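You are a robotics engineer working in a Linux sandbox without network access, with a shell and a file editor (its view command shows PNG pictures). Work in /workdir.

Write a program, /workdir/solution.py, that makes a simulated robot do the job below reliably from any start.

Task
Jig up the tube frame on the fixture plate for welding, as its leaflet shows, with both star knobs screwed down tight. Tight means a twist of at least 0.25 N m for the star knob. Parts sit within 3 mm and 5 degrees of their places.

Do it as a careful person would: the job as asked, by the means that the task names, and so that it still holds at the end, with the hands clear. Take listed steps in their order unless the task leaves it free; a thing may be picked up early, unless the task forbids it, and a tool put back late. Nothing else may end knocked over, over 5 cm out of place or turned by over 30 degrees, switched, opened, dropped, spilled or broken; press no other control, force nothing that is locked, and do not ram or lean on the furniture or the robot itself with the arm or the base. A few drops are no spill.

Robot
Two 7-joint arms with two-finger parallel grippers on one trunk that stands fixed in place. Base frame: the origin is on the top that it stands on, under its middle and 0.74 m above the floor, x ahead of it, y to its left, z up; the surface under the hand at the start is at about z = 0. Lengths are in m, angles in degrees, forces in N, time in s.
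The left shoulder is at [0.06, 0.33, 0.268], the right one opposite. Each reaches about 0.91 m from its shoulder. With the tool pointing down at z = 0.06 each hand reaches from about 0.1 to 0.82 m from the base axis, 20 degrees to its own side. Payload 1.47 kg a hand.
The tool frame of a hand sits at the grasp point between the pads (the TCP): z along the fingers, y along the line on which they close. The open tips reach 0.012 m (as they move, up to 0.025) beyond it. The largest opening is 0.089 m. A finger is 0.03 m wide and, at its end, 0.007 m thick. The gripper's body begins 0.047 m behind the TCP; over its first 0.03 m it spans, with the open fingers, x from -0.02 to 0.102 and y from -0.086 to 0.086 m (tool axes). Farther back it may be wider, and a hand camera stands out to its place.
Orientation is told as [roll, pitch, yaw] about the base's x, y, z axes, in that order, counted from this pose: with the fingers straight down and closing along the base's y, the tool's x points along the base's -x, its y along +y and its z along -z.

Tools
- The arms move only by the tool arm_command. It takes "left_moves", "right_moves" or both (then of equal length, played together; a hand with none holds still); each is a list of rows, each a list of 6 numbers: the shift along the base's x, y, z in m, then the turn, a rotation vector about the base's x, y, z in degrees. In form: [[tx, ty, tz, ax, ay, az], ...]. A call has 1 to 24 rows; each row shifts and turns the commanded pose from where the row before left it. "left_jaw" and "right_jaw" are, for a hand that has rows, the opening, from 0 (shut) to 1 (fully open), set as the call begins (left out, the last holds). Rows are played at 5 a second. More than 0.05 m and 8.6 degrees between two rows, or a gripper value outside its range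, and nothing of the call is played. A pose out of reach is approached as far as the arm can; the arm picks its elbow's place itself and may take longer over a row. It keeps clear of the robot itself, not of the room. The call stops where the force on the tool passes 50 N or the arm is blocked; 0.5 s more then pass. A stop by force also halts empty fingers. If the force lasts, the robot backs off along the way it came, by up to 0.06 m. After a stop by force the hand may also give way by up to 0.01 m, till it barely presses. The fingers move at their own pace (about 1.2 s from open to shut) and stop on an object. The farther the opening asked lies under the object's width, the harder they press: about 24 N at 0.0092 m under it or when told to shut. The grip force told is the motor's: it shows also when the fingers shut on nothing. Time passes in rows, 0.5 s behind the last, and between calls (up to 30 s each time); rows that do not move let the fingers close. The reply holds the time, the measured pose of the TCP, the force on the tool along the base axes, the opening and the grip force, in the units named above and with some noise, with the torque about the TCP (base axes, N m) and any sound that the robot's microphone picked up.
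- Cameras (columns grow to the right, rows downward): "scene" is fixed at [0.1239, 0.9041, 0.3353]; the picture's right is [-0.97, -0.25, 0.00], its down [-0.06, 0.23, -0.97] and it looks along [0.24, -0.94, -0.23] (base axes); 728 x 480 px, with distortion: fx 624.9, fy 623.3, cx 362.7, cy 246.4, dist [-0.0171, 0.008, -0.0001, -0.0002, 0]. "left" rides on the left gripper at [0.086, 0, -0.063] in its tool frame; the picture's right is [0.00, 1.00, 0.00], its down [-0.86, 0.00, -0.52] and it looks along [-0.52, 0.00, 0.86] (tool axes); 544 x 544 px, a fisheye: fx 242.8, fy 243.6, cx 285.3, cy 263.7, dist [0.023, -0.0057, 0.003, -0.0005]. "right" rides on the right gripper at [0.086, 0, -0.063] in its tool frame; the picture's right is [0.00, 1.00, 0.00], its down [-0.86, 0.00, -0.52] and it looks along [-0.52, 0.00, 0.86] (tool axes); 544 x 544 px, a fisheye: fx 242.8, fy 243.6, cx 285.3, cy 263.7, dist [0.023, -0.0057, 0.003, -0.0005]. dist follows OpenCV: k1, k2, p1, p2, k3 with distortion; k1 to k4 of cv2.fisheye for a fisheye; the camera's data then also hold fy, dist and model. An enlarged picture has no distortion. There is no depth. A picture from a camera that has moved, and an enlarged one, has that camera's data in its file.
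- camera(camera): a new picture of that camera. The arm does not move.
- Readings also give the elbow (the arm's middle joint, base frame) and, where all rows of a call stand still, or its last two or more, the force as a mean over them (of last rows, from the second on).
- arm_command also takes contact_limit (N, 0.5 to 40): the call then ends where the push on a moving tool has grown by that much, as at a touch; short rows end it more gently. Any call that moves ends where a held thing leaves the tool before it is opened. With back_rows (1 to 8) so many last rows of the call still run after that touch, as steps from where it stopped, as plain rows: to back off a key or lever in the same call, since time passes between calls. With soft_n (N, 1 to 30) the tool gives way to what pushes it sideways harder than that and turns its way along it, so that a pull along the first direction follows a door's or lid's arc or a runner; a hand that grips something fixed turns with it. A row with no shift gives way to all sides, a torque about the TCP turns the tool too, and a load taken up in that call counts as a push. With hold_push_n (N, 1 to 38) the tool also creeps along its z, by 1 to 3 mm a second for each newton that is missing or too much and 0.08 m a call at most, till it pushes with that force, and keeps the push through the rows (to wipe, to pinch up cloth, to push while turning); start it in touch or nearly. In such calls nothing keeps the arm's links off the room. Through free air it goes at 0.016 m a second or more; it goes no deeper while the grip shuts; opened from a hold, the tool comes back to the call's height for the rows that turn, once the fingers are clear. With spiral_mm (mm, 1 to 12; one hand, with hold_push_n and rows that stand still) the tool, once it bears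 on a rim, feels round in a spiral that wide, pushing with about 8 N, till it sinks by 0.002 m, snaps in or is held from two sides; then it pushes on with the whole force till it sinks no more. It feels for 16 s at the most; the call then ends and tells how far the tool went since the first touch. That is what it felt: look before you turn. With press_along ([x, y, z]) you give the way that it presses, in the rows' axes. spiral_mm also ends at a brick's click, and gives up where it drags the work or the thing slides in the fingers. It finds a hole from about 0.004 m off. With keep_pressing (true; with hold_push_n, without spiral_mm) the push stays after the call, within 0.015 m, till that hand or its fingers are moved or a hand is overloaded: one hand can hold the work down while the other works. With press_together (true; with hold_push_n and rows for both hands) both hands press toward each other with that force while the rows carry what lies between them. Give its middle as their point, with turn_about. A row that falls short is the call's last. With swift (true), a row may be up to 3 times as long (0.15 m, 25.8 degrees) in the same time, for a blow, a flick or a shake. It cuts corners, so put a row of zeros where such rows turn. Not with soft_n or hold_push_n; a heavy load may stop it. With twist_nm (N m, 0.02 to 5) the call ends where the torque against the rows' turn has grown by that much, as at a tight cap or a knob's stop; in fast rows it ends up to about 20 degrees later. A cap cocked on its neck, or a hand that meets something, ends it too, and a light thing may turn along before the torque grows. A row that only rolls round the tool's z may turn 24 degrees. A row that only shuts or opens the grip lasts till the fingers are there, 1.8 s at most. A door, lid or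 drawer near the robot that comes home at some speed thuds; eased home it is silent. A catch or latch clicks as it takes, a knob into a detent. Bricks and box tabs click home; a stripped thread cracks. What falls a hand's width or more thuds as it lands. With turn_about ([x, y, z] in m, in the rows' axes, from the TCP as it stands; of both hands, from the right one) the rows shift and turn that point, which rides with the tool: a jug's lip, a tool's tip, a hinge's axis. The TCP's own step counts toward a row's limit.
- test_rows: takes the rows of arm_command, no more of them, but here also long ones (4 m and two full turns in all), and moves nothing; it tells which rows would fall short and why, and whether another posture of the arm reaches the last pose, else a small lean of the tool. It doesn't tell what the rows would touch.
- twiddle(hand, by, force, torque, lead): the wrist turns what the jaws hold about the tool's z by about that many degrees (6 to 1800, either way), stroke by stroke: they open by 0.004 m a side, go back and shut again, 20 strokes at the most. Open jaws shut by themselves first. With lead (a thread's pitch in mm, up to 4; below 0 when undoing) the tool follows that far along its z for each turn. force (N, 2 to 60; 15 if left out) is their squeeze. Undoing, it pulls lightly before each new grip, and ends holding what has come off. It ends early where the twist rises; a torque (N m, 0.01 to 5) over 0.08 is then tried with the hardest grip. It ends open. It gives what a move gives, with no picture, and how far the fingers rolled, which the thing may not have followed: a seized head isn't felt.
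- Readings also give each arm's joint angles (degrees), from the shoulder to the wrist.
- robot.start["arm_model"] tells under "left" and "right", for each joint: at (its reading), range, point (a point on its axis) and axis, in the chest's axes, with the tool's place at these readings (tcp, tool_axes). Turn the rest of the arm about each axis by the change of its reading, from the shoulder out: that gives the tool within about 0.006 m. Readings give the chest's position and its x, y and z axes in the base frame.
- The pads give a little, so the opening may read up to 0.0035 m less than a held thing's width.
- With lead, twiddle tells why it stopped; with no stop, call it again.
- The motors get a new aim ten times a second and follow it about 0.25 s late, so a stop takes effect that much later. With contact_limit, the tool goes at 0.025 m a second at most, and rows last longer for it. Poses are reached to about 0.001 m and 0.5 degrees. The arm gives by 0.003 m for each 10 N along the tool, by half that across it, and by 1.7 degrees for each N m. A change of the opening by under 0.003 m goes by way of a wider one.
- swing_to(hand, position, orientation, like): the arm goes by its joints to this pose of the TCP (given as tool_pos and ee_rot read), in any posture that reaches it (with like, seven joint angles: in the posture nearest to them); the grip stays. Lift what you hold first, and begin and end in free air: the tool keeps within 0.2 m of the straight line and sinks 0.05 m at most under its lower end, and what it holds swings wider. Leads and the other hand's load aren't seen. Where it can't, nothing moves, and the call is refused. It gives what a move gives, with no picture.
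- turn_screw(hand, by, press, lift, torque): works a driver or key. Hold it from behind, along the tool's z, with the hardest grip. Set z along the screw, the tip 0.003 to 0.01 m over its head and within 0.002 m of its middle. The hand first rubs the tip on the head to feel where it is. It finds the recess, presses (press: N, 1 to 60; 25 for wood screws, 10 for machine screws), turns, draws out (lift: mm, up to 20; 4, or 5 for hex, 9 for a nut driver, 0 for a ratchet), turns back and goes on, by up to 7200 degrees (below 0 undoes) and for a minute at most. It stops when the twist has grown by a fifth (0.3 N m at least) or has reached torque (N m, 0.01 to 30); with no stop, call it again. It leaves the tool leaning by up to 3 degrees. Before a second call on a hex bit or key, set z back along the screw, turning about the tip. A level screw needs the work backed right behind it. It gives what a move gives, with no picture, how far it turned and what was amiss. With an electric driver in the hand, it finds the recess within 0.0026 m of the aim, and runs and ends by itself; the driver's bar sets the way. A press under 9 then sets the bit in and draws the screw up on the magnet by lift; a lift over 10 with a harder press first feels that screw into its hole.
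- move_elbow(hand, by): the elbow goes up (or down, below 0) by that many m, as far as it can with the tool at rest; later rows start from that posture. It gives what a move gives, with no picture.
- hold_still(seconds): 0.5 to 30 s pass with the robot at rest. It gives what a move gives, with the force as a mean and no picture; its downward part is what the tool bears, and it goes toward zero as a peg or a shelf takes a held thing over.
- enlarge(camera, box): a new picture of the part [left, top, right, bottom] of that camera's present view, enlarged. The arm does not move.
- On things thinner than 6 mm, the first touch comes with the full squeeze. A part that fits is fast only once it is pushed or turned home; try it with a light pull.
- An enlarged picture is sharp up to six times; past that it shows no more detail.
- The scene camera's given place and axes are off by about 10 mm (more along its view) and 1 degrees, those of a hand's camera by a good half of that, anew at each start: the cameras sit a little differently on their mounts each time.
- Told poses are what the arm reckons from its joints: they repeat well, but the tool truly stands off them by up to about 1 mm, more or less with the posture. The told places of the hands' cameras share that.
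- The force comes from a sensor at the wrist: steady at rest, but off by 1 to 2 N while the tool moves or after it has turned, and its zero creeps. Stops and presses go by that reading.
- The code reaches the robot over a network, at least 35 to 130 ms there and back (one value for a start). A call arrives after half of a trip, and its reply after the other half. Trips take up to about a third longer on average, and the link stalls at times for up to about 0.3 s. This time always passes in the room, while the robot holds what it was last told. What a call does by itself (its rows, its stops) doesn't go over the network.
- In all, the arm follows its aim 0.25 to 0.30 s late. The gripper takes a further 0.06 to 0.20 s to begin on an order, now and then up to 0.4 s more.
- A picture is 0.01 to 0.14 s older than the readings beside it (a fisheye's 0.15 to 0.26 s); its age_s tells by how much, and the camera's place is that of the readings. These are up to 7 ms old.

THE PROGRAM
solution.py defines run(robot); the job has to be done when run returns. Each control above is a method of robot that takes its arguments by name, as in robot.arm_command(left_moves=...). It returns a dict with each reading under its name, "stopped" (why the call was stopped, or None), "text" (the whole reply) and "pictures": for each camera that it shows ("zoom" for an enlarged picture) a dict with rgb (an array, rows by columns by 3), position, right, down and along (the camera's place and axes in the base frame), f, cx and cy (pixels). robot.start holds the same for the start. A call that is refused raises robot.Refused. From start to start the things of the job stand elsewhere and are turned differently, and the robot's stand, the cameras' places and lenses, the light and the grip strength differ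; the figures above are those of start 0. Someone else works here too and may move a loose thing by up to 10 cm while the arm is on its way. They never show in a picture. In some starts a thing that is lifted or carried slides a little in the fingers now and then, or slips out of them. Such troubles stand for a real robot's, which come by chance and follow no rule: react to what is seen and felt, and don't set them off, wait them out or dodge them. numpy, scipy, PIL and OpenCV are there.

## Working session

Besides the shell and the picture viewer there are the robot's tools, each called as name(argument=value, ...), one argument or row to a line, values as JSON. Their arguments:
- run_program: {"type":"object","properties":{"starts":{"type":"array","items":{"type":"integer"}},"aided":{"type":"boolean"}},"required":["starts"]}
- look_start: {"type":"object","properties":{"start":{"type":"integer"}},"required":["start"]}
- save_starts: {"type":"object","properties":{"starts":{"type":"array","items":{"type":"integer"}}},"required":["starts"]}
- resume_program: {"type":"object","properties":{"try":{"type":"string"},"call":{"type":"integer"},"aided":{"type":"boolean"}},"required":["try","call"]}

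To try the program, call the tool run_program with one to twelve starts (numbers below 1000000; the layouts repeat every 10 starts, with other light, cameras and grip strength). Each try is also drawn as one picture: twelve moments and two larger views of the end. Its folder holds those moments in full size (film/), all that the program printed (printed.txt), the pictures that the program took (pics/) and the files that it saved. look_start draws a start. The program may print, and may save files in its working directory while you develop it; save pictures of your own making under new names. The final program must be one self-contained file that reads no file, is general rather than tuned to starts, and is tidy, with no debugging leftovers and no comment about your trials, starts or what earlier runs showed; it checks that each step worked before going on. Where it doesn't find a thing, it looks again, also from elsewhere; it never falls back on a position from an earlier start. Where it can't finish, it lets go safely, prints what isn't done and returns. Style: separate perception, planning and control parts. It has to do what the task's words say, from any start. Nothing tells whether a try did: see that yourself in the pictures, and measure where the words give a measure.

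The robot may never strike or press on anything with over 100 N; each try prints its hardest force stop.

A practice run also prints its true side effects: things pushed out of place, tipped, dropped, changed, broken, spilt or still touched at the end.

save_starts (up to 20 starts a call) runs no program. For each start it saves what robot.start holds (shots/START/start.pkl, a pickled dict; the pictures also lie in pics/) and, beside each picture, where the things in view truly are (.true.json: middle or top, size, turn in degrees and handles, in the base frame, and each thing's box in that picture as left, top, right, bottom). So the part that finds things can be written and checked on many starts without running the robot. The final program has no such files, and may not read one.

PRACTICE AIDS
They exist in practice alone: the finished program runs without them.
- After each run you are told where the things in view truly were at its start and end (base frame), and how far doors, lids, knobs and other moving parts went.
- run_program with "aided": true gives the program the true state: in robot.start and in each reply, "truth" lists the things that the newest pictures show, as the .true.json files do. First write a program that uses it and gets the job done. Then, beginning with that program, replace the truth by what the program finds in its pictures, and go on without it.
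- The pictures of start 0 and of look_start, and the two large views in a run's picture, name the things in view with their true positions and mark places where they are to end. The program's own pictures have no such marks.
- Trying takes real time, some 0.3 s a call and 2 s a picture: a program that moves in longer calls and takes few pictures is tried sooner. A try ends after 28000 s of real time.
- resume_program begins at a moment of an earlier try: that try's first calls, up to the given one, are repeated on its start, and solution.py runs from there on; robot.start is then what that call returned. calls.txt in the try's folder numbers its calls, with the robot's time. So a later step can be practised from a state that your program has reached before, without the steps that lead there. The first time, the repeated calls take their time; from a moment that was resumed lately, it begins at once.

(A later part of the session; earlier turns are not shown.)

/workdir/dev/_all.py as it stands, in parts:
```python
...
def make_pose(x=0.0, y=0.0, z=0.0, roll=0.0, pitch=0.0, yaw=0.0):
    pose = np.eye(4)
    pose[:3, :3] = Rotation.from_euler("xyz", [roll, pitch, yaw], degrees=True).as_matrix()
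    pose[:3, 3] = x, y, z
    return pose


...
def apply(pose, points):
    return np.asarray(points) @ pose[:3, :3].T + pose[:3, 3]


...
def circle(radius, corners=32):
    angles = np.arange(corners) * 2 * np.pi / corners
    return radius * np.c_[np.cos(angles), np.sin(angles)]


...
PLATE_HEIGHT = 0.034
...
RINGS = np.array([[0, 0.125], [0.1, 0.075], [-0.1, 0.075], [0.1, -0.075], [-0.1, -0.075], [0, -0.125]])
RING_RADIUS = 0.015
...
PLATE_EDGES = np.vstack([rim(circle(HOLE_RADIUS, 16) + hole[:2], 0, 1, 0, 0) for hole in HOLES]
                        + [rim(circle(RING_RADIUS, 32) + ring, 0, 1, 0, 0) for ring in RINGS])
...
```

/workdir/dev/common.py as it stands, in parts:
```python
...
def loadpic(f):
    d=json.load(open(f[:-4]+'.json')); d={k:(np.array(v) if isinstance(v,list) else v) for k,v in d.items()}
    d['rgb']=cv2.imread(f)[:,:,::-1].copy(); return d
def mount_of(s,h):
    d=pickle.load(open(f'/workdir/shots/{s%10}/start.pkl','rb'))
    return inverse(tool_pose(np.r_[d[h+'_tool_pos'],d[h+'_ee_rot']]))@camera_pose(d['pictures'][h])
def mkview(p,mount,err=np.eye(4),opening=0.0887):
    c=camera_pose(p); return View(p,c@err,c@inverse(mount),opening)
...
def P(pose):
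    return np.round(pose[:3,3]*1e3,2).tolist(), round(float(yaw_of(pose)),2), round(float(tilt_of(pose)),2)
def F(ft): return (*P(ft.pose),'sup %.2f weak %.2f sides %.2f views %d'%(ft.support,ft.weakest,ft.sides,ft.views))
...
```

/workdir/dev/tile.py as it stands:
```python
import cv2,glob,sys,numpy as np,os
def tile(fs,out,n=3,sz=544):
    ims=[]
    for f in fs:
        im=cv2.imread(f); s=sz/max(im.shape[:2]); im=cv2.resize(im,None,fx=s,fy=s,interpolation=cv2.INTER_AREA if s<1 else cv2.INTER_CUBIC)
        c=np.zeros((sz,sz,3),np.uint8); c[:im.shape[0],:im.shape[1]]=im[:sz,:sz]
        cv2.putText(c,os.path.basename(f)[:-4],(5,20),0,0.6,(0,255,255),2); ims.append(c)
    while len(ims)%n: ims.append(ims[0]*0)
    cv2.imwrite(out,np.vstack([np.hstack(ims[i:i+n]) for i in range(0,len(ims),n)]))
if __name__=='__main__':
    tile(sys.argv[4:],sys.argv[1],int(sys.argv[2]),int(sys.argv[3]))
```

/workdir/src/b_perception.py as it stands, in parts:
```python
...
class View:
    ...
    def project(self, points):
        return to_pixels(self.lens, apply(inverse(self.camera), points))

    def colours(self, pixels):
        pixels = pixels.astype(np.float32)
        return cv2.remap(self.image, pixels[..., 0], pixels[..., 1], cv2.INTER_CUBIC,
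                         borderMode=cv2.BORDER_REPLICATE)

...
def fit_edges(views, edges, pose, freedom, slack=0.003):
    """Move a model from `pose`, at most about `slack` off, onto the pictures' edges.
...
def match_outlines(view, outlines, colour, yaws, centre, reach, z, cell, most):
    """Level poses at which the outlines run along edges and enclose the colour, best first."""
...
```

```bash
cd /workdir && cat src/e_job.py src/z_dev.py dev/build.py dev/lg.sh dev/common.py
```

```text
# ======================================================================================
# The job
# ======================================================================================

RACK_FLOORS = {GUSSET: 0.012, WASHER: 0.012}
TIGHTENING_TWIST = 0.4


class Job:
    def __init__(self, robot):
        self.robot = robot
        self.arms = {side: Arm(robot, side) for side in ("left", "right")}
        self.busy = None
        self.plate = None
        self.fixed = None
        self.loose = []
        self.placed = []

    # ---- getting ready

    def use(self, side):
        """The arm on that side, with the other one out of its way."""
        if side != self.busy:
            other = "left" if side == "right" else "right"
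            self.arms[other].travel(rest_stance(self.plate, other))
            self.busy = side
        return self.arms[side]

    def side_of(self, part):
        return "left" if part.pose[1, 3] > self.plate[1, 3] else "right"

    def prepare(self):
        left = self.arms["left"]
        self.plate = find_plate(left.view(self.robot.start["pictures"]["left"]))
        views = self.calibrate("left", True) + self.survey("left")
        views += self.calibrate("right", False) + self.survey("right")
        self.feet = find_leaflet_feet(views, self.plate)
        self.fixed = fixed_obstacles(self.plate, self.feet)

    def calibrate(self, side, leading):
        arm, views, plates = self.use(side), [], []
        for stance in calibration_stances(self.plate, side):
            arm.travel(stance, rest=3)
            view = arm.look()
            plate = find_plate(view, self.plate)
            if plate is not None:
                views.append(view)
                plates.append(plate)
        arm.mount_error, plate, miss = calibrate(views, plates)
        log("calibrated", side, P(arm.mount_error), P(plate), miss, len(views))
        if leading:
            self.plate = plate
        arm.frame = plate @ inverse(self.plate)
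        for view in views:
            view.camera = inverse(arm.frame) @ view.camera @ arm.mount_error
        return views

    def survey(self, side):
        """Look over one side of the table and note the loose parts there."""
        arm, views = self.use(side), []
        stances = survey_stances(self.plate, side)
        for stance in stances:
            arm.travel(stance, opening=FULL_OPENING, rest=3)
            views.append(arm.look())
        centre = np.mean(stances, axis=0)[:2] - [0.03, 0]
        found = [(Part(kind, fit.pose), fit) for kind in KINDS
                 for fit in find_parts(views, kind, centre, 0.3, [RACK_FLOORS.get(kind, 0.0)])]
        parts = [part for part in distinct(found) if self.side_of(part) == side and not self.is_placed(part)]
        log("survey", side, [(part.kind.name[-3:], *np.round(1e3 * part.pose[:3, 3]).astype(int).tolist()) for part in parts])
        self.loose = [part for part in self.loose if self.side_of(part) != side] + parts
        return views

    def is_placed(self, part):
        return any(np.linalg.norm(other.cloud - part.pose[:3, 3], axis=1).min() < 0.008 for other in self.placed)

    def obstacles(self, but=None):
        return np.vstack([self.fixed] + [part.cloud for part in self.loose + self.placed if part is not but])

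    def screens(self):
        stud = (np.array([-0.006, -0.006, 0]), np.array([0.006, 0.006, STUD_HEIGHT]))
        return [part.screen for part in self.placed] + [(self.plate @ make_pose(*spot), stud) for spot in STUDS]

    # ---- moving one part

    def plan(self, arm, part, place):
        kind, refused = part.kind, set()
        for transfer in plan_transfers(part, place, self.obstacles(part), arm.side, arm.stance[5]):
            take, put = transfer.take, transfer.put
            if take.tobytes() in refused:
                continue
            way = route(arm.stance, take)
            if arm.can_reach(*way, *carrying_route(kind, take, put), put):
                log("plan", kind.name, S(take), S(put), "clear",
                    [round(1e3 * float(clearance(tool_pose(s), kind.width + 2 * g, self.obstacles(part))), 1)
                     for s, g in ((take, FINGER_GAP), (put, RELEASE_GAP))], len(refused))
                return transfer
            if not arm.can_reach(*way):
                refused.add(take.tobytes())
        raise Mishap(f"the {kind.name} is out of reach")

    def take(self, arm, part, transfer):
        kind, take = part.kind, transfer.take
        opening = opening_for(kind, tool_pose(take), self.obstacles(part))
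        arm.travel(raised(take, kind.grip_depth + 0.035), opening=opening, rest=3)
        expected = tool_pose(take) @ inverse(transfer.grasp)
        view = arm.look_at(expected[:3, 3], kind.radius + 0.015)
        fit = refit([view], kind.edges, expected, AT_REST, 6)
        log("  before grasp", P(inverse(expected) @ fit.pose), F(fit)[3], round(opening, 4))
        if not fit.sound:
            raise Mishap(f"the {kind.name} is not where it was")
        take = stance_of(fit.pose @ transfer.grasp, take[5])
        arm.move(raised(take, kind.grip_depth + 0.01))
        arm.feel(*(raised(take, kind.grip_depth + height) for height in (0.006, 0.002)), take)
        log("  down", S(arm.stance - take), bool(arm.reply["stopped"]), arm.reading("contact_force"))
        if arm.stance[2] - take[2] > 0.002:
            raise Mishap(f"the fingers met something on their way to the {kind.name}")
        arm.grip(0)
        if abs(arm.opening - kind.width) > 0.003:
            raise Mishap(f"the fingers missed the {kind.name}")
        self.loose.remove(part)
        arm.move(raised(arm.stance, kind.shank + 0.005), step=0.01)

    def aim(self, arm, kind, transfer):
        """See the held part and the plate together; returns the stance that brings one to its place on the other."""
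        expected = arm.tool @ inverse(transfer.grasp)
        telling = np.array([0, 0, -kind.length / 2])
        if kind in (LONG_TUBE, SHORT_TUBE):
            telling[0] = np.sign(transfer.grasp[0, 0]) * (kind.radius - 0.015)
        views = [arm.look(), arm.look_at(apply(expected, telling), min(kind.radius, 0.02) + 0.018)]
        held = refit(views[kind.radius < 0.05:], kind.edges, expected, IN_HAND)
        log("  in hand", P(inverse(expected) @ held.pose), F(held)[3])
        screens = self.screens() + [Part(kind, held.pose).screen]
        plate = fit_edges([view.behind(screens) for view in views], PLATE_EDGES, self.plate, RECKONING, 0.0015)
        target = plate.pose @ inverse(self.plate) @ tool_pose(transfer.put) @ inverse(transfer.grasp)
        log("  local plate", np.round(1e3 * (target - tool_pose(transfer.put) @ inverse(transfer.grasp))[:3, 3], 2),
            P(inverse(self.plate) @ plate.pose)[1:], F(plate)[3])
        return stance_of(target @ inverse(held.pose) @ arm.tool, transfer.put[5])

    def lower(self, arm, place, goal):
        kind, legs = place.kind, descent(place.kind, goal, place)
        errors = []
        for leg in legs:
            stopped = arm.feel(leg)
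            errors.append(np.round(1e3 * (arm.stance - leg)[:2], 1).tolist())
            if stopped:
                break
        log("  lowered", errors[:-1], S(arm.stance - goal), bool(arm.reply["stopped"]), arm.reading("contact_force"))
        if kind is KNOB:
            return
        if arm.stance[2] - goal[2] > 0.0015 and kind is not GUSSET:
            arm.command([STILL] * 6, hold_push_n=10, spiral_mm=2)
            log("  pushed home", S(arm.stance - goal), arm.reading("contact_force"), arm.reply["stopped"])
        if arm.stance[2] - goal[2] > 0.002:
            raise Mishap(f"the {kind.name} did not go down into its place")

    def release(self, arm, kind):
        arm.grip(kind.width + 2 * RELEASE_GAP)
        arm.move(raised(arm.stance, 0.055), step=0.015, rest=3)

    def inspect(self, arm, place):
        view = arm.look_at(place.pose[:3, 3], place.kind.radius + 0.015)
        screens = self.screens()[:-2] if place.kind in (WASHER, KNOB) else self.screens()
        pose = place.pose
        if place.kind is KNOB:
            pose = max((fit_edges([view], KNOB.edges, pose @ make_pose(yaw=yaw), AT_REST) for yaw in range(0, 51, 10)),
                       key=lambda fit: fit.support).pose
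        fit = refit([view.behind(screens)], place.kind.edges, pose, AT_REST, 6)
        log("  inspect", P(inverse(place.pose) @ fit.pose), F(fit)[3])
        return fit.pose

    def push_gusset(self, arm, gusset, place):
        for first, last in plan_gusset_push(gusset, place, self.obstacles(), arm.side, arm.stance[5]):
            if arm.can_reach(first, last):
                break
        arm.grip(0)
        arm.move(raised(first, 0.055), raised(first, 0.018))
        arm.feel(raised(first, 0.014), raised(first, 0.01), first)
        log("  behind", S(arm.stance - first), bool(arm.reply["stopped"]), arm.reading("contact_force"))
        arm.feel(last, force=4)
        log("  pushed", S(arm.stance - last), bool(arm.reply["stopped"]), arm.reading("contact_force"))
        back = arm.stance + 0.2 * (first - last)
        arm.move(back, raised(back, 0.06), step=0.015, rest=3)

    def screw_down(self, arm, goal, axis):
        first = arm.stance
        turns = np.arange(0, YAW_RANGE[arm.side][0] + 20 - first[5], -15)
        way = [stance_of(axis @ make_pose(yaw=turn) @ inverse(axis) @ arm.tool, first[5] + turn) for turn in turns]
        stopped = arm.follow(way, 0.01, hold_push_n=5, twist_nm=0.3)
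        log("  started", S(arm.stance - first), stopped, arm.reading("contact_force"), arm.reading("moment"))
        here = arm.stance
        held = arm.feel(raised(here, 0.005), force=8)
        log("  pull", S(arm.stance - first), bool(held), arm.reading("contact_force"))
        arm.move(np.r_[axis[:2, 3], here[2] + 0.001, 0, 0, here[5]])
        for _ in range(4):
            if arm.twiddle(TIGHTENING_TWIST):
                break
        log("  twiddled", S(arm.stance - goal), arm.reply["stopped"], arm.reading("moment"))
        arm.grip(0)
        before = arm.stance, arm.reading("moment"), arm.opening
        stopped = arm.follow([before[0] - [0, 0, 0, 0, 0, turn] for turn in range(1, 16)], 0.01, twist_nm=0.3)
        log("  twist", before[1:], S(arm.stance - before[0]), stopped, arm.reading("moment"))

    def fit(self, place):
        kind = place.kind
        part = min((part for part in self.loose if part.kind is kind),
                   key=lambda part: np.linalg.norm(part.pose[:2, 3] - self.plate[:2, 3]))
        arm = self.use(self.side_of(part))
        first = Part(kind, place.pose @ make_pose(y=-GUSSET_SETBACK)) if kind is GUSSET else place
        transfer = self.plan(arm, part, first)
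        self.take(arm, part, transfer)
        arm.move(*carrying_route(kind, arm.stance, transfer.put), step=0.03, rest=3)
        goal = self.aim(arm, kind, transfer)
        self.lower(arm, first, goal)
        if kind is KNOB:
            self.screw_down(arm, goal, make_pose(*place.pose[:3, 3]))
        self.release(arm, kind)
        seen = self.inspect(arm, first)
        if kind is GUSSET:
            self.push_gusset(arm, Part(kind, seen), place)
            seen = self.inspect(arm, place)
        self.placed.append(Part(kind, seen))

    def places(self):
        return [Part(place.kind, self.plate @ place.pose) for place in leaflet_places()]


import base64, pickle, time, traceback
STATE = None
LOG = open("log.txt", "a")
def log(*a):
    print(ROBOT.n, round(ROBOT.t), *a, file=LOG, flush=True)
def P(pose):
    return np.round(pose[:3,3]*1e3,2).tolist(), round(float(yaw_of(pose)),2), round(float(tilt_of(pose)),2)
def F(ft): return (*P(ft.pose),'sup %.2f weak %.2f sides %.2f views %d'%(ft.support,ft.weakest,ft.sides,ft.views))
def S(s): return np.round(np.r_[s[:3]*1e3,s[3:]],1).tolist()
class Counting:
    def __init__(s, robot):
        s.robot, s.start, s.Refused, s.n, s.t = robot, robot.start, robot.Refused, 0, 0
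    def __getattr__(s, name):
        def call(**k):
            s.n += 1
            r = getattr(s.robot, name)(**k)
            s.t = r.get("t", s.t)
            extra = [l for l in r["text"].split("\n") if not l.startswith(("left_", "right_", "chest", "t:", "truth", "left joints", "right joints", "stopped in")) and l]
            if extra and name in ("arm_command", "twiddle"): log("TEXT", name, extra)
            return r
        return call
def dump(job, k):
    st = dict(k=k, n=ROBOT.n, busy=job.busy, plate=job.plate, foot=job.feet,
              loose=[(p.kind.name, p.pose) for p in job.loose], placed=[(p.kind.name, p.pose) for p in job.placed],
              arms={s: (a.frame, a.yaw, a.mount, a.mount_error, {x: y for x, y in a.lens.items() if x != "rgb"}) for s, a in job.arms.items()})
    pickle.dump(st, open(f"state_{k:02d}.pkl", "wb"))
def restore(robot):
    st = pickle.loads(base64.b64decode(STATE))
    job = Job.__new__(Job); by = {k.name: k for k in KINDS}
    job.robot, job.busy, job.plate, job.fixed = robot, st["busy"], st["plate"], fixed_obstacles(st["plate"], st["foot"])
    job.loose, job.placed = ([Part(by[n], p) for n, p in st[x]] for x in ("loose", "placed"))
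    job.feet = st["foot"]; job.arms = {}; robot.n = st["n"]
    for s, v in st["arms"].items():
        a = job.arms[s] = Arm.__new__(Arm)
        a.robot, a.side, a.reply = robot, s, robot.start
        a.frame, a.yaw, a.mount, a.mount_error, a.lens = v; a.lens["rgb"] = np.zeros((544, 544, 3))
    return job, st["k"]
def run(robot):
    global ROBOT
    ROBOT = robot = Counting(robot)
    try:
        if STATE: job, k0 = restore(robot)
        else:
            job, k0 = Job(robot), 0
            job.prepare()
        for k, place in list(enumerate(job.places()))[k0:]:
            dump(job, k); log("STEP", k, place.kind.name)
            try:
                job.fit(place)
            except (Mishap, ValueError) as e:
                log("MISHAP", e)
                arm = job.arms[job.busy]
                if arm.opening > 0.005: arm.grip(place.kind.width + 0.005)
                arm.move(raised(arm.stance, 0.06), rest=3); arm.look()
                if "left the tool" in str(e):
                    log("DROP at", S(arm.stance)); r = robot.hold_still(seconds=3)
                    for stance in calibration_stances(job.plate, arm.side):
                        arm.travel(stance, opening=FULL_OPENING, rest=3); arm.look()
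                    job.survey(arm.side)
                    log("TRUTH", [(t["name"], t["centre"], t["yaw"], t["tilt"]) for t in robot.camera(camera="scene").get("truth", []) if t["name"] == place.kind.name])
                elif "not where" in str(e) or "empty" in str(e): job.survey(arm.side)
    except (Exception, SystemExit):
        log(traceback.format_exc())
import sys,glob,base64,pickle
src=''.join(open(f).read() for f in sorted(glob.glob('/workdir/src/[a-y]_*.py')))
if 'final' not in sys.argv:
    dev=open('/workdir/src/z_dev.py').read()
    if len(sys.argv)>1:
        b=open(sys.argv[1],'rb').read(); dev=dev.replace('STATE = None','STATE = %r'%base64.b64encode(b).decode()); print('resume at call',pickle.loads(b)['n'])
    src+=dev
    for f in sys.argv[2:]: src+=open(f).read()
compile(src,'solution.py','exec'); open('/workdir/solution.py','w').write(src)
#!/bin/bash
# lg.sh run pattern
grep -v 'TEXT arm_command \["' runs/$1/log.txt | sed 's/sup 1.00 weak 1.00 sides 1.00/OK/; s/ sides 1.00//; s/views /v/; s/, /,/g; s/\([0-9]\.[0-9][0-9][0-9][0-9]\)[0-9]*/\1/g' | grep -E "${2:-.}" | cut -c1-${3:-140}
import sys, json, pickle, glob, time, os
src=''.join(open(f).read() for f in sorted(glob.glob('/workdir/src/[a-y]_*.py')))
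exec(compile(src,'/workdir/dev/_all.py','exec'))
open('/workdir/dev/_all.py','w').write(src)
def loadpic(f):
    d=json.load(open(f[:-4]+'.json')); d={k:(np.array(v) if isinstance(v,list) else v) for k,v in d.items()}
    d['rgb']=cv2.imread(f)[:,:,::-1].copy(); return d
def mount_of(s,h):
    d=pickle.load(open(f'/workdir/shots/{s%10}/start.pkl','rb'))
    return inverse(tool_pose(np.r_[d[h+'_tool_pos'],d[h+'_ee_rot']]))@camera_pose(d['pictures'][h])
def mkview(p,mount,err=np.eye(4),opening=0.0887):
    c=camera_pose(p); return View(p,c@err,c@inverse(mount),opening)
def draw(view,items,scale=2):
    im=cv2.resize(view.image[:,:,::-1].clip(0,255).astype(np.uint8),None,fx=scale,fy=scale,interpolation=cv2.INTER_CUBIC)
    for edges,pose,col in items:
        pts,_,_,_=measure_edges(view,edges,pose,2)
        if len(pts):
            for u in view.project(apply(pose,pts[:,:3])):
                cv2.circle(im,tuple(np.rint(((u+0.5)*scale-0.5)*8).astype(int).tolist()),8,col,-1,cv2.LINE_AA,3)
    return im
def P(pose):
    return np.round(pose[:3,3]*1e3,2).tolist(), round(float(yaw_of(pose)),2), round(float(tilt_of(pose)),2)
def F(ft): return (*P(ft.pose),'sup %.2f weak %.2f sides %.2f views %d'%(ft.support,ft.weakest,ft.sides,ft.views))
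def runviews(run):
    st=pickle.load(open(sorted(glob.glob(f'/workdir/runs/{run}/state_*.pkl'))[0],'rb'))
    def V(name,side=None,op=0.0887):
        side=side or name.split('_')[1]; frame,yaw,mount,err,lens=st['arms'][side]
        p=loadpic(f'/workdir/runs/{run}/pics/{name}.png'); c=inverse(frame)@camera_pose(p); return View(p,c@err,c@inverse(mount),op)
    return st,V
def grid(ims,n,f='/workdir/dev/a.png',sz=None):
    if sz: ims=[cv2.resize(i,(sz,sz),interpolation=cv2.INTER_AREA) for i in ims]
    while len(ims)%n: ims.append(ims[0]*0)
    cv2.imwrite(f,np.vstack([np.hstack(ims[i:i+n]) for i in range(0,len(ims),n)]))
```

run_program(
  starts=[0,3,4,5,7,9],
  aided=true,
)

```text
start 0: the program ran to its end; ended at 98 s after 48 calls; force stops 0; side effects: fj pin3 is still touched; picture: runs/013_start0/film.png
truly, at the start (base frame, m): stop pin middle [0.227, -0.19, 0.029], turned -90.0 degrees; stop pin middle [0.227, -0.242, 0.029], turned -90.0 degrees; stop pin middle [0.227, -0.294, 0.029], turned -90.0 degrees; stop pin middle [0.279, -0.19, 0.029], turned -90.0 degrees; stop pin middle [0.279, -0.242, 0.029], turned -90.0 degrees; stop pin middle [0.279, -0.294, 0.029], turned -90.0 degrees; long tube middle [0.309, 0.207, 0.01], turned 7.0 degrees; short tube middle [0.27, 0.313, 0.01], turned 0.0 degrees; corner gusset middle [0.373, -0.202, 0.016], turned -90.0 degrees; clamp bar middle [0.441, -0.27, 0.006], turned -1.0 degrees; clamp washer middle [0.334, -0.21, 0.014], turned -90.0 degrees; long tube middle [0.304, 0.26, 0.01], turned -1.0 degrees; short tube middle [0.292, 0.354, 0.01], turned 0.0 degrees; corner gusset middle [0.373, -0.282, 0.016], turned -90.0 degrees; clamp bar middle [0.498, -0.279, 0.006], turned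 8.0 degrees; clamp washer middle [0.334, -0.266, 0.014], turned -92.0 degrees
truly, at the end (base frame, m): stop pin middle [0.227, -0.19, 0.029], turned -90.0 degrees; stop pin middle [0.227, -0.242, 0.029], turned -90.0 degrees; stop pin middle [0.227, -0.294, 0.029], turned -90.0 degrees; stop pin middle [0.327, 0.14, 0.069], turned -90.0 degrees; stop pin middle [0.279, -0.242, 0.029], turned -90.0 degrees; stop pin middle [0.279, -0.294, 0.029], turned -90.0 degrees; long tube middle [0.309, 0.207, 0.01], turned 7.0 degrees; short tube middle [0.27, 0.313, 0.01], turned 0.0 degrees; corner gusset middle [0.373, -0.202, 0.016], turned -90.0 degrees; clamp bar middle [0.441, -0.27, 0.006], turned -1.0 degrees; clamp washer middle [0.334, -0.21, 0.014], turned -90.0 degrees; long tube middle [0.304, 0.26, 0.01], turned -1.0 degrees; short tube middle [0.292, 0.354, 0.01], turned 0.0 degrees; corner gusset middle [0.373, -0.282, 0.016], turned -90.0 degrees; clamp bar middle [0.498, -0.279, 0.006], turned 8.0 degrees; clamp washer middle [0.334, -0.266, 0.014], turned -92.0 degrees

start 3: the program ran to its end; ended at 100 s after 48 calls; force stops 0; side effects: fj pin3 is still touched; picture: runs/013_start3/film.png
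truly, at the start (base frame, m): stop pin middle [0.227, -0.19, 0.029], turned -90.0 degrees; stop pin middle [0.227, -0.242, 0.029], turned -90.0 degrees; stop pin middle [0.227, -0.294, 0.029], turned -90.0 degrees; stop pin middle [0.279, -0.19, 0.029], turned -90.0 degrees; stop pin middle [0.279, -0.242, 0.029], turned -90.0 degrees; stop pin middle [0.279, -0.294, 0.029], turned -90.0 degrees; long tube middle [0.329, 0.193, 0.01], turned 0.0 degrees; short tube middle [0.341, 0.31, 0.01], turned 3.0 degrees; corner gusset middle [0.373, -0.202, 0.016], turned -90.0 degrees; clamp bar middle [0.44, -0.288, 0.006], turned 2.0 degrees; clamp washer middle [0.334, -0.21, 0.014], turned -90.0 degrees; long tube middle [0.323, 0.236, 0.01], turned 0.0 degrees; short tube middle [0.258, 0.366, 0.01], turned 0.0 degrees; corner gusset middle [0.373, -0.282, 0.016], turned -90.0 degrees; clamp bar middle [0.495, -0.274, 0.006], turned -7.0 degrees; clamp washer middle [0.334, -0.272, 0.014], turned -90.0 degrees
truly, at the end (base frame, m): stop pin middle [0.227, -0.19, 0.029], turned -90.0 degrees; stop pin middle [0.227, -0.242, 0.029], turned -90.0 degrees; stop pin middle [0.227, -0.294, 0.029], turned -90.0 degrees; stop pin middle [0.326, 0.14, 0.068], turned -90.0 degrees; stop pin middle [0.279, -0.242, 0.029], turned -90.0 degrees; stop pin middle [0.279, -0.294, 0.029], turned -90.0 degrees; long tube middle [0.329, 0.193, 0.01], turned 0.0 degrees; short tube middle [0.341, 0.31, 0.01], turned 3.0 degrees; corner gusset middle [0.373, -0.202, 0.016], turned -90.0 degrees; clamp bar middle [0.44, -0.288, 0.006], turned 2.0 degrees; clamp washer middle [0.334, -0.21, 0.014], turned -90.0 degrees; long tube middle [0.323, 0.236, 0.01], turned 0.0 degrees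; short tube middle [0.258, 0.366, 0.01], turned 0.0 degrees; corner gusset middle [0.373, -0.282, 0.016], turned -90.0 degrees; clamp bar middle [0.495, -0.274, 0.006], turned -7.0 degrees; clamp washer middle [0.334, -0.272, 0.014], turned -90.0 degrees

start 4: the program ran to its end; ended at 60 s after 27 calls; force stops 0; side effects: none; picture: runs/013_start4/film.png
truly, at the start (base frame, m): stop pin middle [0.227, -0.19, 0.029], turned -90.0 degrees; stop pin middle [0.227, -0.242, 0.029], turned -90.0 degrees; stop pin middle [0.227, -0.294, 0.029], turned -90.0 degrees; stop pin middle [0.279, -0.19, 0.029], turned -90.0 degrees; stop pin middle [0.279, -0.242, 0.029], turned -90.0 degrees; stop pin middle [0.279, -0.294, 0.029], turned -90.0 degrees; long tube middle [0.334, 0.208, 0.01], turned 6.0 degrees; short tube middle [0.352, 0.312, 0.01], turned -1.0 degrees; corner gusset middle [0.373, -0.202, 0.016], turned -90.0 degrees; clamp bar middle [0.442, -0.257, 0.006], turned 0.0 degrees; clamp washer middle [0.334, -0.21, 0.014], turned -90.0 degrees; long tube middle [0.312, 0.261, 0.01], turned 1.0 degrees; short tube middle [0.302, 0.359, 0.01], turned -4.0 degrees; corner gusset middle [0.373, -0.282, 0.016], turned -90.0 degrees; clamp bar middle [0.494, -0.233, 0.006], turned -2.0 degrees; clamp washer middle [0.334, -0.272, 0.014], turned -90.0 degrees
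truly, at the end (base frame, m): stop pin middle [0.227, -0.19, 0.029], turned -90.0 degrees; stop pin middle [0.227, -0.242, 0.029], turned -90.0 degrees; stop pin middle [0.227, -0.294, 0.029], turned -90.0 degrees; stop pin middle [0.279, -0.19, 0.029], turned -90.0 degrees; stop pin middle [0.279, -0.242, 0.029], turned -90.0 degrees; stop pin middle [0.279, -0.294, 0.029], turned -90.0 degrees; long tube middle [0.334, 0.208, 0.01], turned 6.0 degrees; short tube middle [0.352, 0.312, 0.01], turned -1.0 degrees; corner gusset middle [0.373, -0.202, 0.016], turned -90.0 degrees; clamp bar middle [0.442, -0.257, 0.006], turned 0.0 degrees; clamp washer middle [0.334, -0.21, 0.014], turned -90.0 degrees; long tube middle [0.312, 0.261, 0.01], turned 1.0 degrees; short tube middle [0.302, 0.359, 0.01], turned -4.0 degrees; corner gusset middle [0.373, -0.282, 0.016], turned -90.0 degrees; clamp bar middle [0.494, -0.233, 0.006], turned -2.0 degrees; clamp washer middle [0.334, -0.272, 0.014], turned -90.0 degrees

start 5: the program ran to its end; ended at 95 s after 48 calls; force stops 0; side effects: fj pin3 is still touched; picture: runs/013_start5/film.png
truly, at the start (base frame, m): stop pin middle [0.227, -0.09, 0.029], turned -90.0 degrees; stop pin middle [0.227, -0.142, 0.029], turned -90.0 degrees; stop pin middle [0.227, -0.194, 0.029], turned -90.0 degrees; stop pin middle [0.279, -0.09, 0.029], turned -90.0 degrees; stop pin middle [0.279, -0.142, 0.029], turned -90.0 degrees; stop pin middle [0.279, -0.194, 0.029], turned -90.0 degrees; long tube middle [0.295, 0.309, 0.01], turned 0.0 degrees; short tube middle [0.307, 0.401, 0.01], turned -1.0 degrees; corner gusset middle [0.373, -0.102, 0.016], turned -90.0 degrees; clamp bar middle [0.45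, -0.2, 0.006], turned -2.0 degrees; clamp washer middle [0.334, -0.11, 0.014], turned -90.0 degrees; long tube middle [0.317, 0.358, 0.01], turned 0.0 degrees; short tube middle [0.165, 0.463, 0.01], turned -2.0 degrees; corner gusset middle [0.373, -0.182, 0.016], turned -90.0 degrees; clamp bar middle [0.509, -0.119, 0.006], turned 0.0 degrees; clamp washer middle [0.334, -0.172, 0.014], turned -90.0 degrees
truly, at the end (base frame, m): stop pin middle [0.227, -0.09, 0.029], turned -90.0 degrees; stop pin middle [0.227, -0.142, 0.029], turned -90.0 degrees; stop pin middle [0.227, -0.194, 0.029], turned -90.0 degrees; stop pin middle [0.327, 0.24, 0.069], turned -90.0 degrees; stop pin middle [0.279, -0.142, 0.029], turned -90.0 degrees; stop pin middle [0.279, -0.194, 0.029], turned -90.0 degrees; long tube middle [0.295, 0.309, 0.01], turned 0.0 degrees; short tube middle [0.307, 0.401, 0.01], turned -1.0 degrees; corner gusset middle [0.373, -0.102, 0.016], turned -90.0 degrees; clamp bar middle [0.45, -0.2, 0.006], turned -2.0 degrees; clamp washer middle [0.334, -0.11, 0.014], turned -90.0 degrees; long tube middle [0.317, 0.358, 0.01], turned 0.0 degrees; short tube middle [0.165, 0.463, 0.01], turned -2.0 degrees; corner gusset middle [0.373, -0.182, 0.016], turned -90.0 degrees; clamp bar middle [0.509, -0.119, 0.006], turned 0.0 degrees; clamp washer middle [0.334, -0.172, 0.014], turned -90.0 degrees

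start 7: the program ran to its end; ended at 96 s after 48 calls; force stops 0; side effects: fj pin3 is still touched; picture: runs/013_start7/film.png
truly, at the start (base frame, m): stop pin middle [0.227, -0.19, 0.029], turned -90.0 degrees; stop pin middle [0.227, -0.242, 0.029], turned -90.0 degrees; stop pin middle [0.227, -0.294, 0.029], turned -90.0 degrees; stop pin middle [0.279, -0.19, 0.029], turned -90.0 degrees; stop pin middle [0.279, -0.242, 0.029], turned -90.0 degrees; stop pin middle [0.279, -0.294, 0.029], turned -90.0 degrees; long tube middle [0.191, 0.193, 0.01], turned 0.0 degrees; short tube middle [0.246, 0.31, 0.01], turned -5.0 degrees; corner gusset middle [0.373, -0.202, 0.016], turned -90.0 degrees; clamp bar middle [0.444, -0.257, 0.006], turned 1.0 degrees; clamp washer middle [0.334, -0.21, 0.014], turned -90.0 degrees; long tube middle [0.282, 0.258, 0.01], turned -4.0 degrees; short tube middle [0.306, 0.359, 0.01], turned -1.0 degrees; corner gusset middle [0.373, -0.282, 0.016], turned -90.0 degrees; clamp bar middle [0.505, -0.294, 0.006], turned 0.0 degrees; clamp washer middle [0.334, -0.272, 0.014], turned -90.0 degrees
truly, at the end (base frame, m): stop pin middle [0.227, -0.19, 0.029], turned -90.0 degrees; stop pin middle [0.227, -0.242, 0.029], turned -90.0 degrees; stop pin middle [0.227, -0.294, 0.029], turned -90.0 degrees; stop pin middle [0.327, 0.139, 0.069], turned -90.0 degrees; stop pin middle [0.279, -0.242, 0.029], turned -90.0 degrees; stop pin middle [0.279, -0.294, 0.029], turned -90.0 degrees; long tube middle [0.191, 0.193, 0.01], turned 0.0 degrees; short tube middle [0.246, 0.31, 0.01], turned -5.0 degrees; corner gusset middle [0.373, -0.202, 0.016], turned -90.0 degrees; clamp bar middle [0.444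, -0.257, 0.006], turned 1.0 degrees; clamp washer middle [0.334, -0.21, 0.014], turned -90.0 degrees; long tube middle [0.282, 0.258, 0.01], turned -4.0 degrees; short tube middle [0.306, 0.359, 0.01], turned -1.0 degrees; corner gusset middle [0.373, -0.282, 0.016], turned -90.0 degrees; clamp bar middle [0.505, -0.294, 0.006], turned 0.0 degrees; clamp washer middle [0.334, -0.272, 0.014], turned -90.0 degrees

start 9: the program ran to its end; ended at 97 s after 48 calls; force stops 0; side effects: fj pin3 is still touched; picture: runs/013_start9/film.png
truly, at the start (base frame, m): stop pin middle [0.227, -0.19, 0.029], turned -90.0 degrees; stop pin middle [0.227, -0.242, 0.029], turned -90.0 degrees; stop pin middle [0.227, -0.294, 0.029], turned -90.0 degrees; stop pin middle [0.279, -0.19, 0.029], turned -90.0 degrees; stop pin middle [0.279, -0.242, 0.029], turned -90.0 degrees; stop pin middle [0.279, -0.294, 0.029], turned -90.0 degrees; long tube middle [0.311, 0.214, 0.01], turned 2.0 degrees; short tube middle [0.214, 0.306, 0.01], turned 1.0 degrees; corner gusset middle [0.373, -0.202, 0.016], turned -90.0 degrees; clamp bar middle [0.445, -0.222, 0.006], turned 3.0 degrees; clamp washer middle [0.334, -0.21, 0.014], turned -90.0 degrees; long tube middle [0.3, 0.259, 0.01], turned -1.0 degrees; short tube middle [0.292, 0.359, 0.01], turned -2.0 degrees; corner gusset middle [0.373, -0.282, 0.016], turned -90.0 degrees; clamp bar middle [0.501, -0.21, 0.006], turned 5.0 degrees; clamp washer middle [0.334, -0.272, 0.014], turned -90.0 degrees
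truly, at the end (base frame, m): stop pin middle [0.227, -0.19, 0.029], turned -90.0 degrees; stop pin middle [0.227, -0.242, 0.029], turned -90.0 degrees; stop pin middle [0.227, -0.294, 0.029], turned -90.0 degrees; stop pin middle [0.327, 0.141, 0.069], turned -90.0 degrees; stop pin middle [0.279, -0.242, 0.029], turned -90.0 degrees; stop pin middle [0.279, -0.294, 0.029], turned -90.0 degrees; long tube middle [0.311, 0.214, 0.01], turned 2.0 degrees; short tube middle [0.214, 0.306, 0.01], turned 1.0 degrees; corner gusset middle [0.373, -0.202, 0.016], turned -90.0 degrees; clamp bar middle [0.445, -0.222, 0.006], turned 3.0 degrees; clamp washer middle [0.334, -0.21, 0.014], turned -90.0 degrees; long tube middle [0.3, 0.259, 0.01], turned -1.0 degrees; short tube middle [0.292, 0.359, 0.01], turned -2.0 degrees; corner gusset middle [0.373, -0.282, 0.016], turned -90.0 degrees; clamp bar middle [0.501, -0.21, 0.006], turned 5.0 degrees; clamp washer middle [0.334, -0.272, 0.014], turned -90.0 degrees
```

```bash
cd /workdir; cat runs/013_start0/log.txt | cut -c1-400; echo; cat runs/013_start4/log.txt | cut -c1-600
```

```text
9 15 calibrated left ([-2.46, 4.4, 7.23], 0.02, 0.51) ([326.89, 16.7, 35.26], -0.11, 0.0) 0.09798980464498165 4
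18 28 survey left [('ube', 304, 261, 22), ('ube', 309, 208, 21), ('ube', 270, 315, 22), ('ube', 292, 355, 22), ('nob', 484, 191, 21), ('nob', 483, 325, 21)]
27 59 calibrated right ([3.15, -1.0, 6.75], 0.14, 0.81) ([327.52, 14.86, 34.12], 0.01, 0.0) 0.04232705846109861 4
36 72 survey right [('pin', 278, -188, 52), ('pin', 226, -188, 52), ('pin', 279, -240, 52), ('pin', 227, -240, 52), ('pin', 278, -292, 52), ('pin', 226, -292, 53), ('bar', 440, -268, 13), ('bar', 497, -278, 13), ('set', 372, -280, 20), ('set', 372, -200, 21), ('her', 333, -265, 16), ('her', 333, -208, 17), ('her', 432, -513, 8), ('her', 371, -518, 15)]
36 72 STEP 0 stop pin
37 72 plan stop pin [278.5, -188.0, 56.0, 0.0, 0.0, 0.0] [327.1, 141.7, 66.5, 0.0, 0.0, -0.1] clear [11.1, 20.0] 0
39 86   before grasp ([-0.02, 0.14, 0.32], -0.0, 0.0) sup 1.00 weak 1.00 sides 1.00 views 1 0.031
43 90   down [-0.3, 0.3, 0.1, 0.1, -0.1, 0.2] False [ 0.   0.  -0.1]
48 97 Traceback (most recent call last):
  File "solution.py", line 1172, in run
    job.fit(place)
    ~~~~~~~^^^^^^^
  File "solution.py", line 1109, in fit
    goal = self.aim(arm, kind, transfer)
  File "solution.py", line 1027, in aim
    held = refit(views[kind.radius < 0.05:], kind.edges, expected, IN_HAND)
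                 ~~~~~^^^^^^^^^^^^^^^^^^^^^
TypeError: slice indices must be integers or None or have an __index__ method


9 15 calibrated left ([4.82, -1.45, -5.24], -0.26, 0.82) ([325.78, 15.42, 35.6], 0.08, 0.0) 0.08373655976712326 4
18 28 survey left [('ube', 311, 261, 21), ('ube', 351, 312, 21), ('ube', 301, 360, 21), ('nob', 521, 313, 21), ('ube', 333, 208, 21), ('nob', 490, 144, 21)]
27 60 Traceback (most recent call last):
  File "solution.py", line 1168, in run
    job.prepare()
    ~~~~~~~~~~~^^
  File "solution.py", line 933, in prepare
    views += self.calibrate("right", False) + self.survey("right")
             ~~~~~~~~~~~~~~^^^^^^^^^^^^^^^^
  File "solution.py", line 946, in calibrate
    arm.mount_error, plate, miss = calibrate(views, plates)
                                   ~~~~~~~~~^^^^^^^^^^^^^^^
  File "solution.py", line 513, in calibrate
    guess = np.r_[np.zeros(6), plates[0][:3, 3], np.radians(yaw_of(plates[0]))]
                               ~~~~~~^^^
IndexError: list index out of range
```

```bash
cd /workdir && ls runs/013_start4/pics | grep png | tr '\n' ' '; python3 dev/tile.py dev/a.png 3 500 $(ls runs/013_start4/pics/*right*.png | tail -4) $(ls runs/013_start4/pics/*left*.png | sed -n 2,3p)
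```

```text
000_left.png 000_right.png 000_scene.png 003_left.png 006_left.png 009_left.png 011_left.png 015_left.png 017_left.png 020_left.png 022_left.png 026_right.png 029_right.png 031_right.png 034_right.png 
```

View /workdir/dev/a.png

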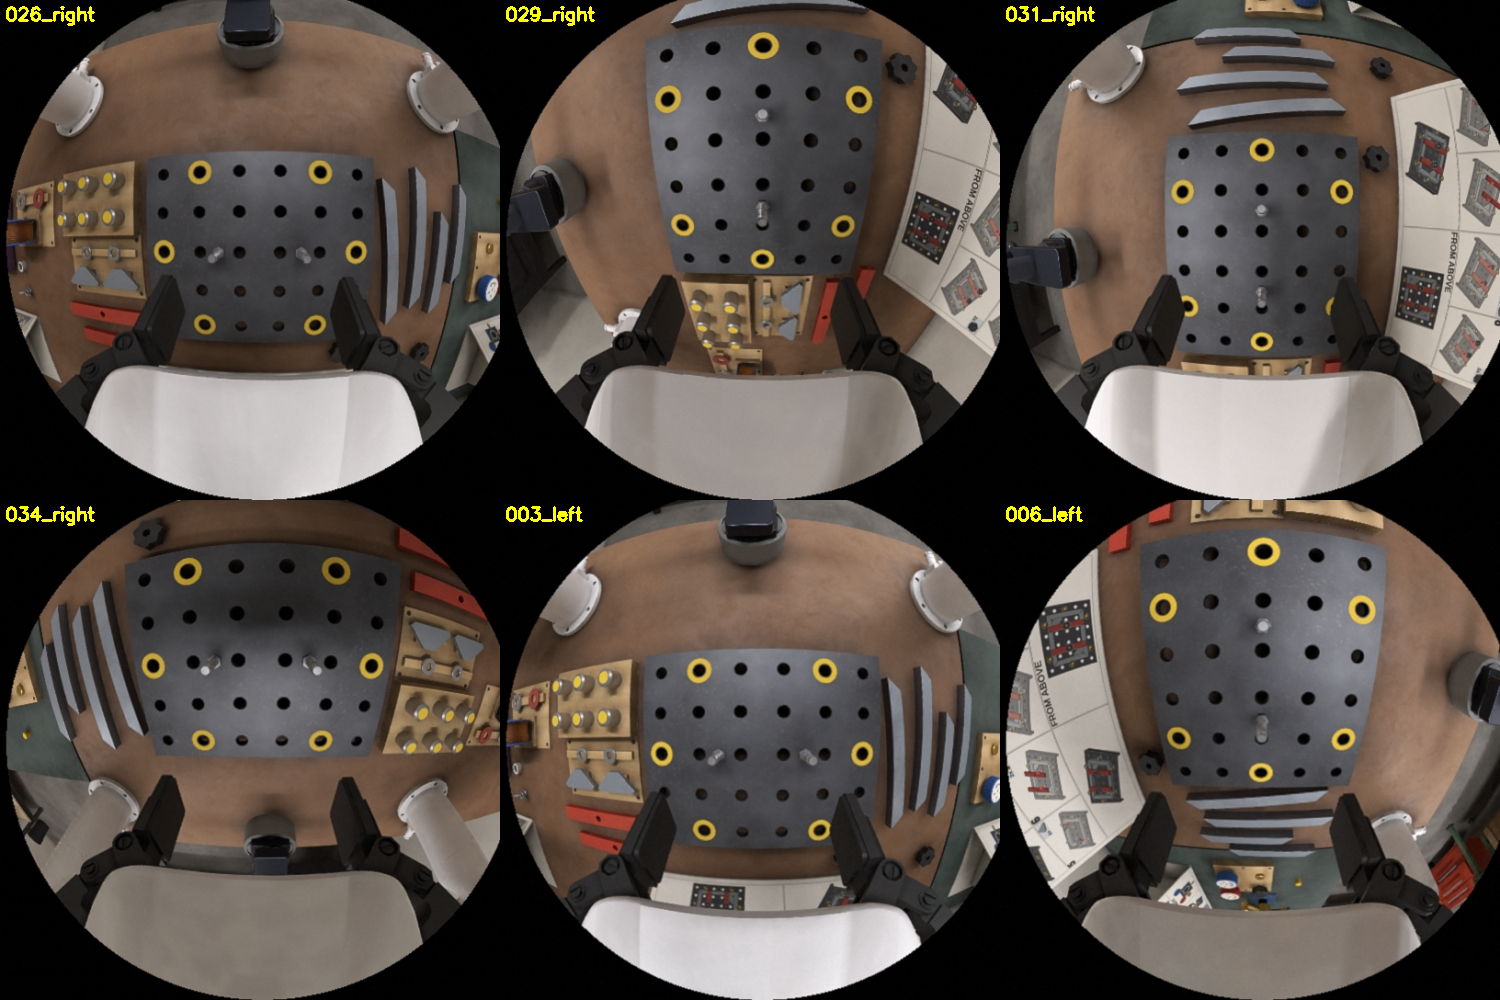

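```bash
cd /workdir && cat > dev/t6.py <<'E'
exec(open('/workdir/dev/common.py').read())
near=make_pose(0.32578,0.01542,0.0356,yaw=0.08)
m=mount_of(4,'right')
for n in ['026','029','031','034']:
    v=mkview(loadpic(f'runs/013_start4/pics/{n}_right.png'),m)
    rings = [circle(RING_RADIUS, 16) + ring for ring in RINGS]
    c=match_outlines(v, rings, "yellow", np.arange(-4,4.1), near[:2,3], 0.2, PLATE_HEIGHT, 0.004, 3)
    print(n,[P(p) for p in c], v.faint_edge)
    print(v.colours(v.project(apply(near,np.c_[RINGS+[0.011,0],np.zeros(6)]))[None]).round())
    for pose in c:
        for slack in (0.008,0.003):
            fit=fit_edges([v],PLATE_EDGES,pose,(0.02,0.02,0.02,3,3,5),slack); pose=fit.pose; print(F(fit))
E
python3 dev/t6.py
```

```text
026 [] 2.0
[[[ 60.  58.  60.]
  [ 55.  43.  35.]
  [196. 163.  52.]
  [ 43.  31.  23.]
  [191. 159.  55.]
  [ 58.  57.  60.]]]
029 [] 2.0
[[[ 71.  67.  64.]
  [ 56.  55.  56.]
  [132. 116.  72.]
  [ 53.  53.  53.]
  [ 25.  17.   3.]
  [ 98.  84.  48.]]]
031 [] 2.0
[[[214. 177.  60.]
  [ 70.  69.  70.]
  [  4.   3.   3.]
  [ 33.  29.  27.]
  [188. 163.  86.]
  [ 70.  69.  72.]]]
034 [] 2.0
[[[110.  96.  59.]
  [ 54.  52.  53.]
  [ -1.  -2.  -2.]
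  [ 45.  43.  43.]
  [167. 144.  75.]
  [ 65.  61.  57.]]]
```

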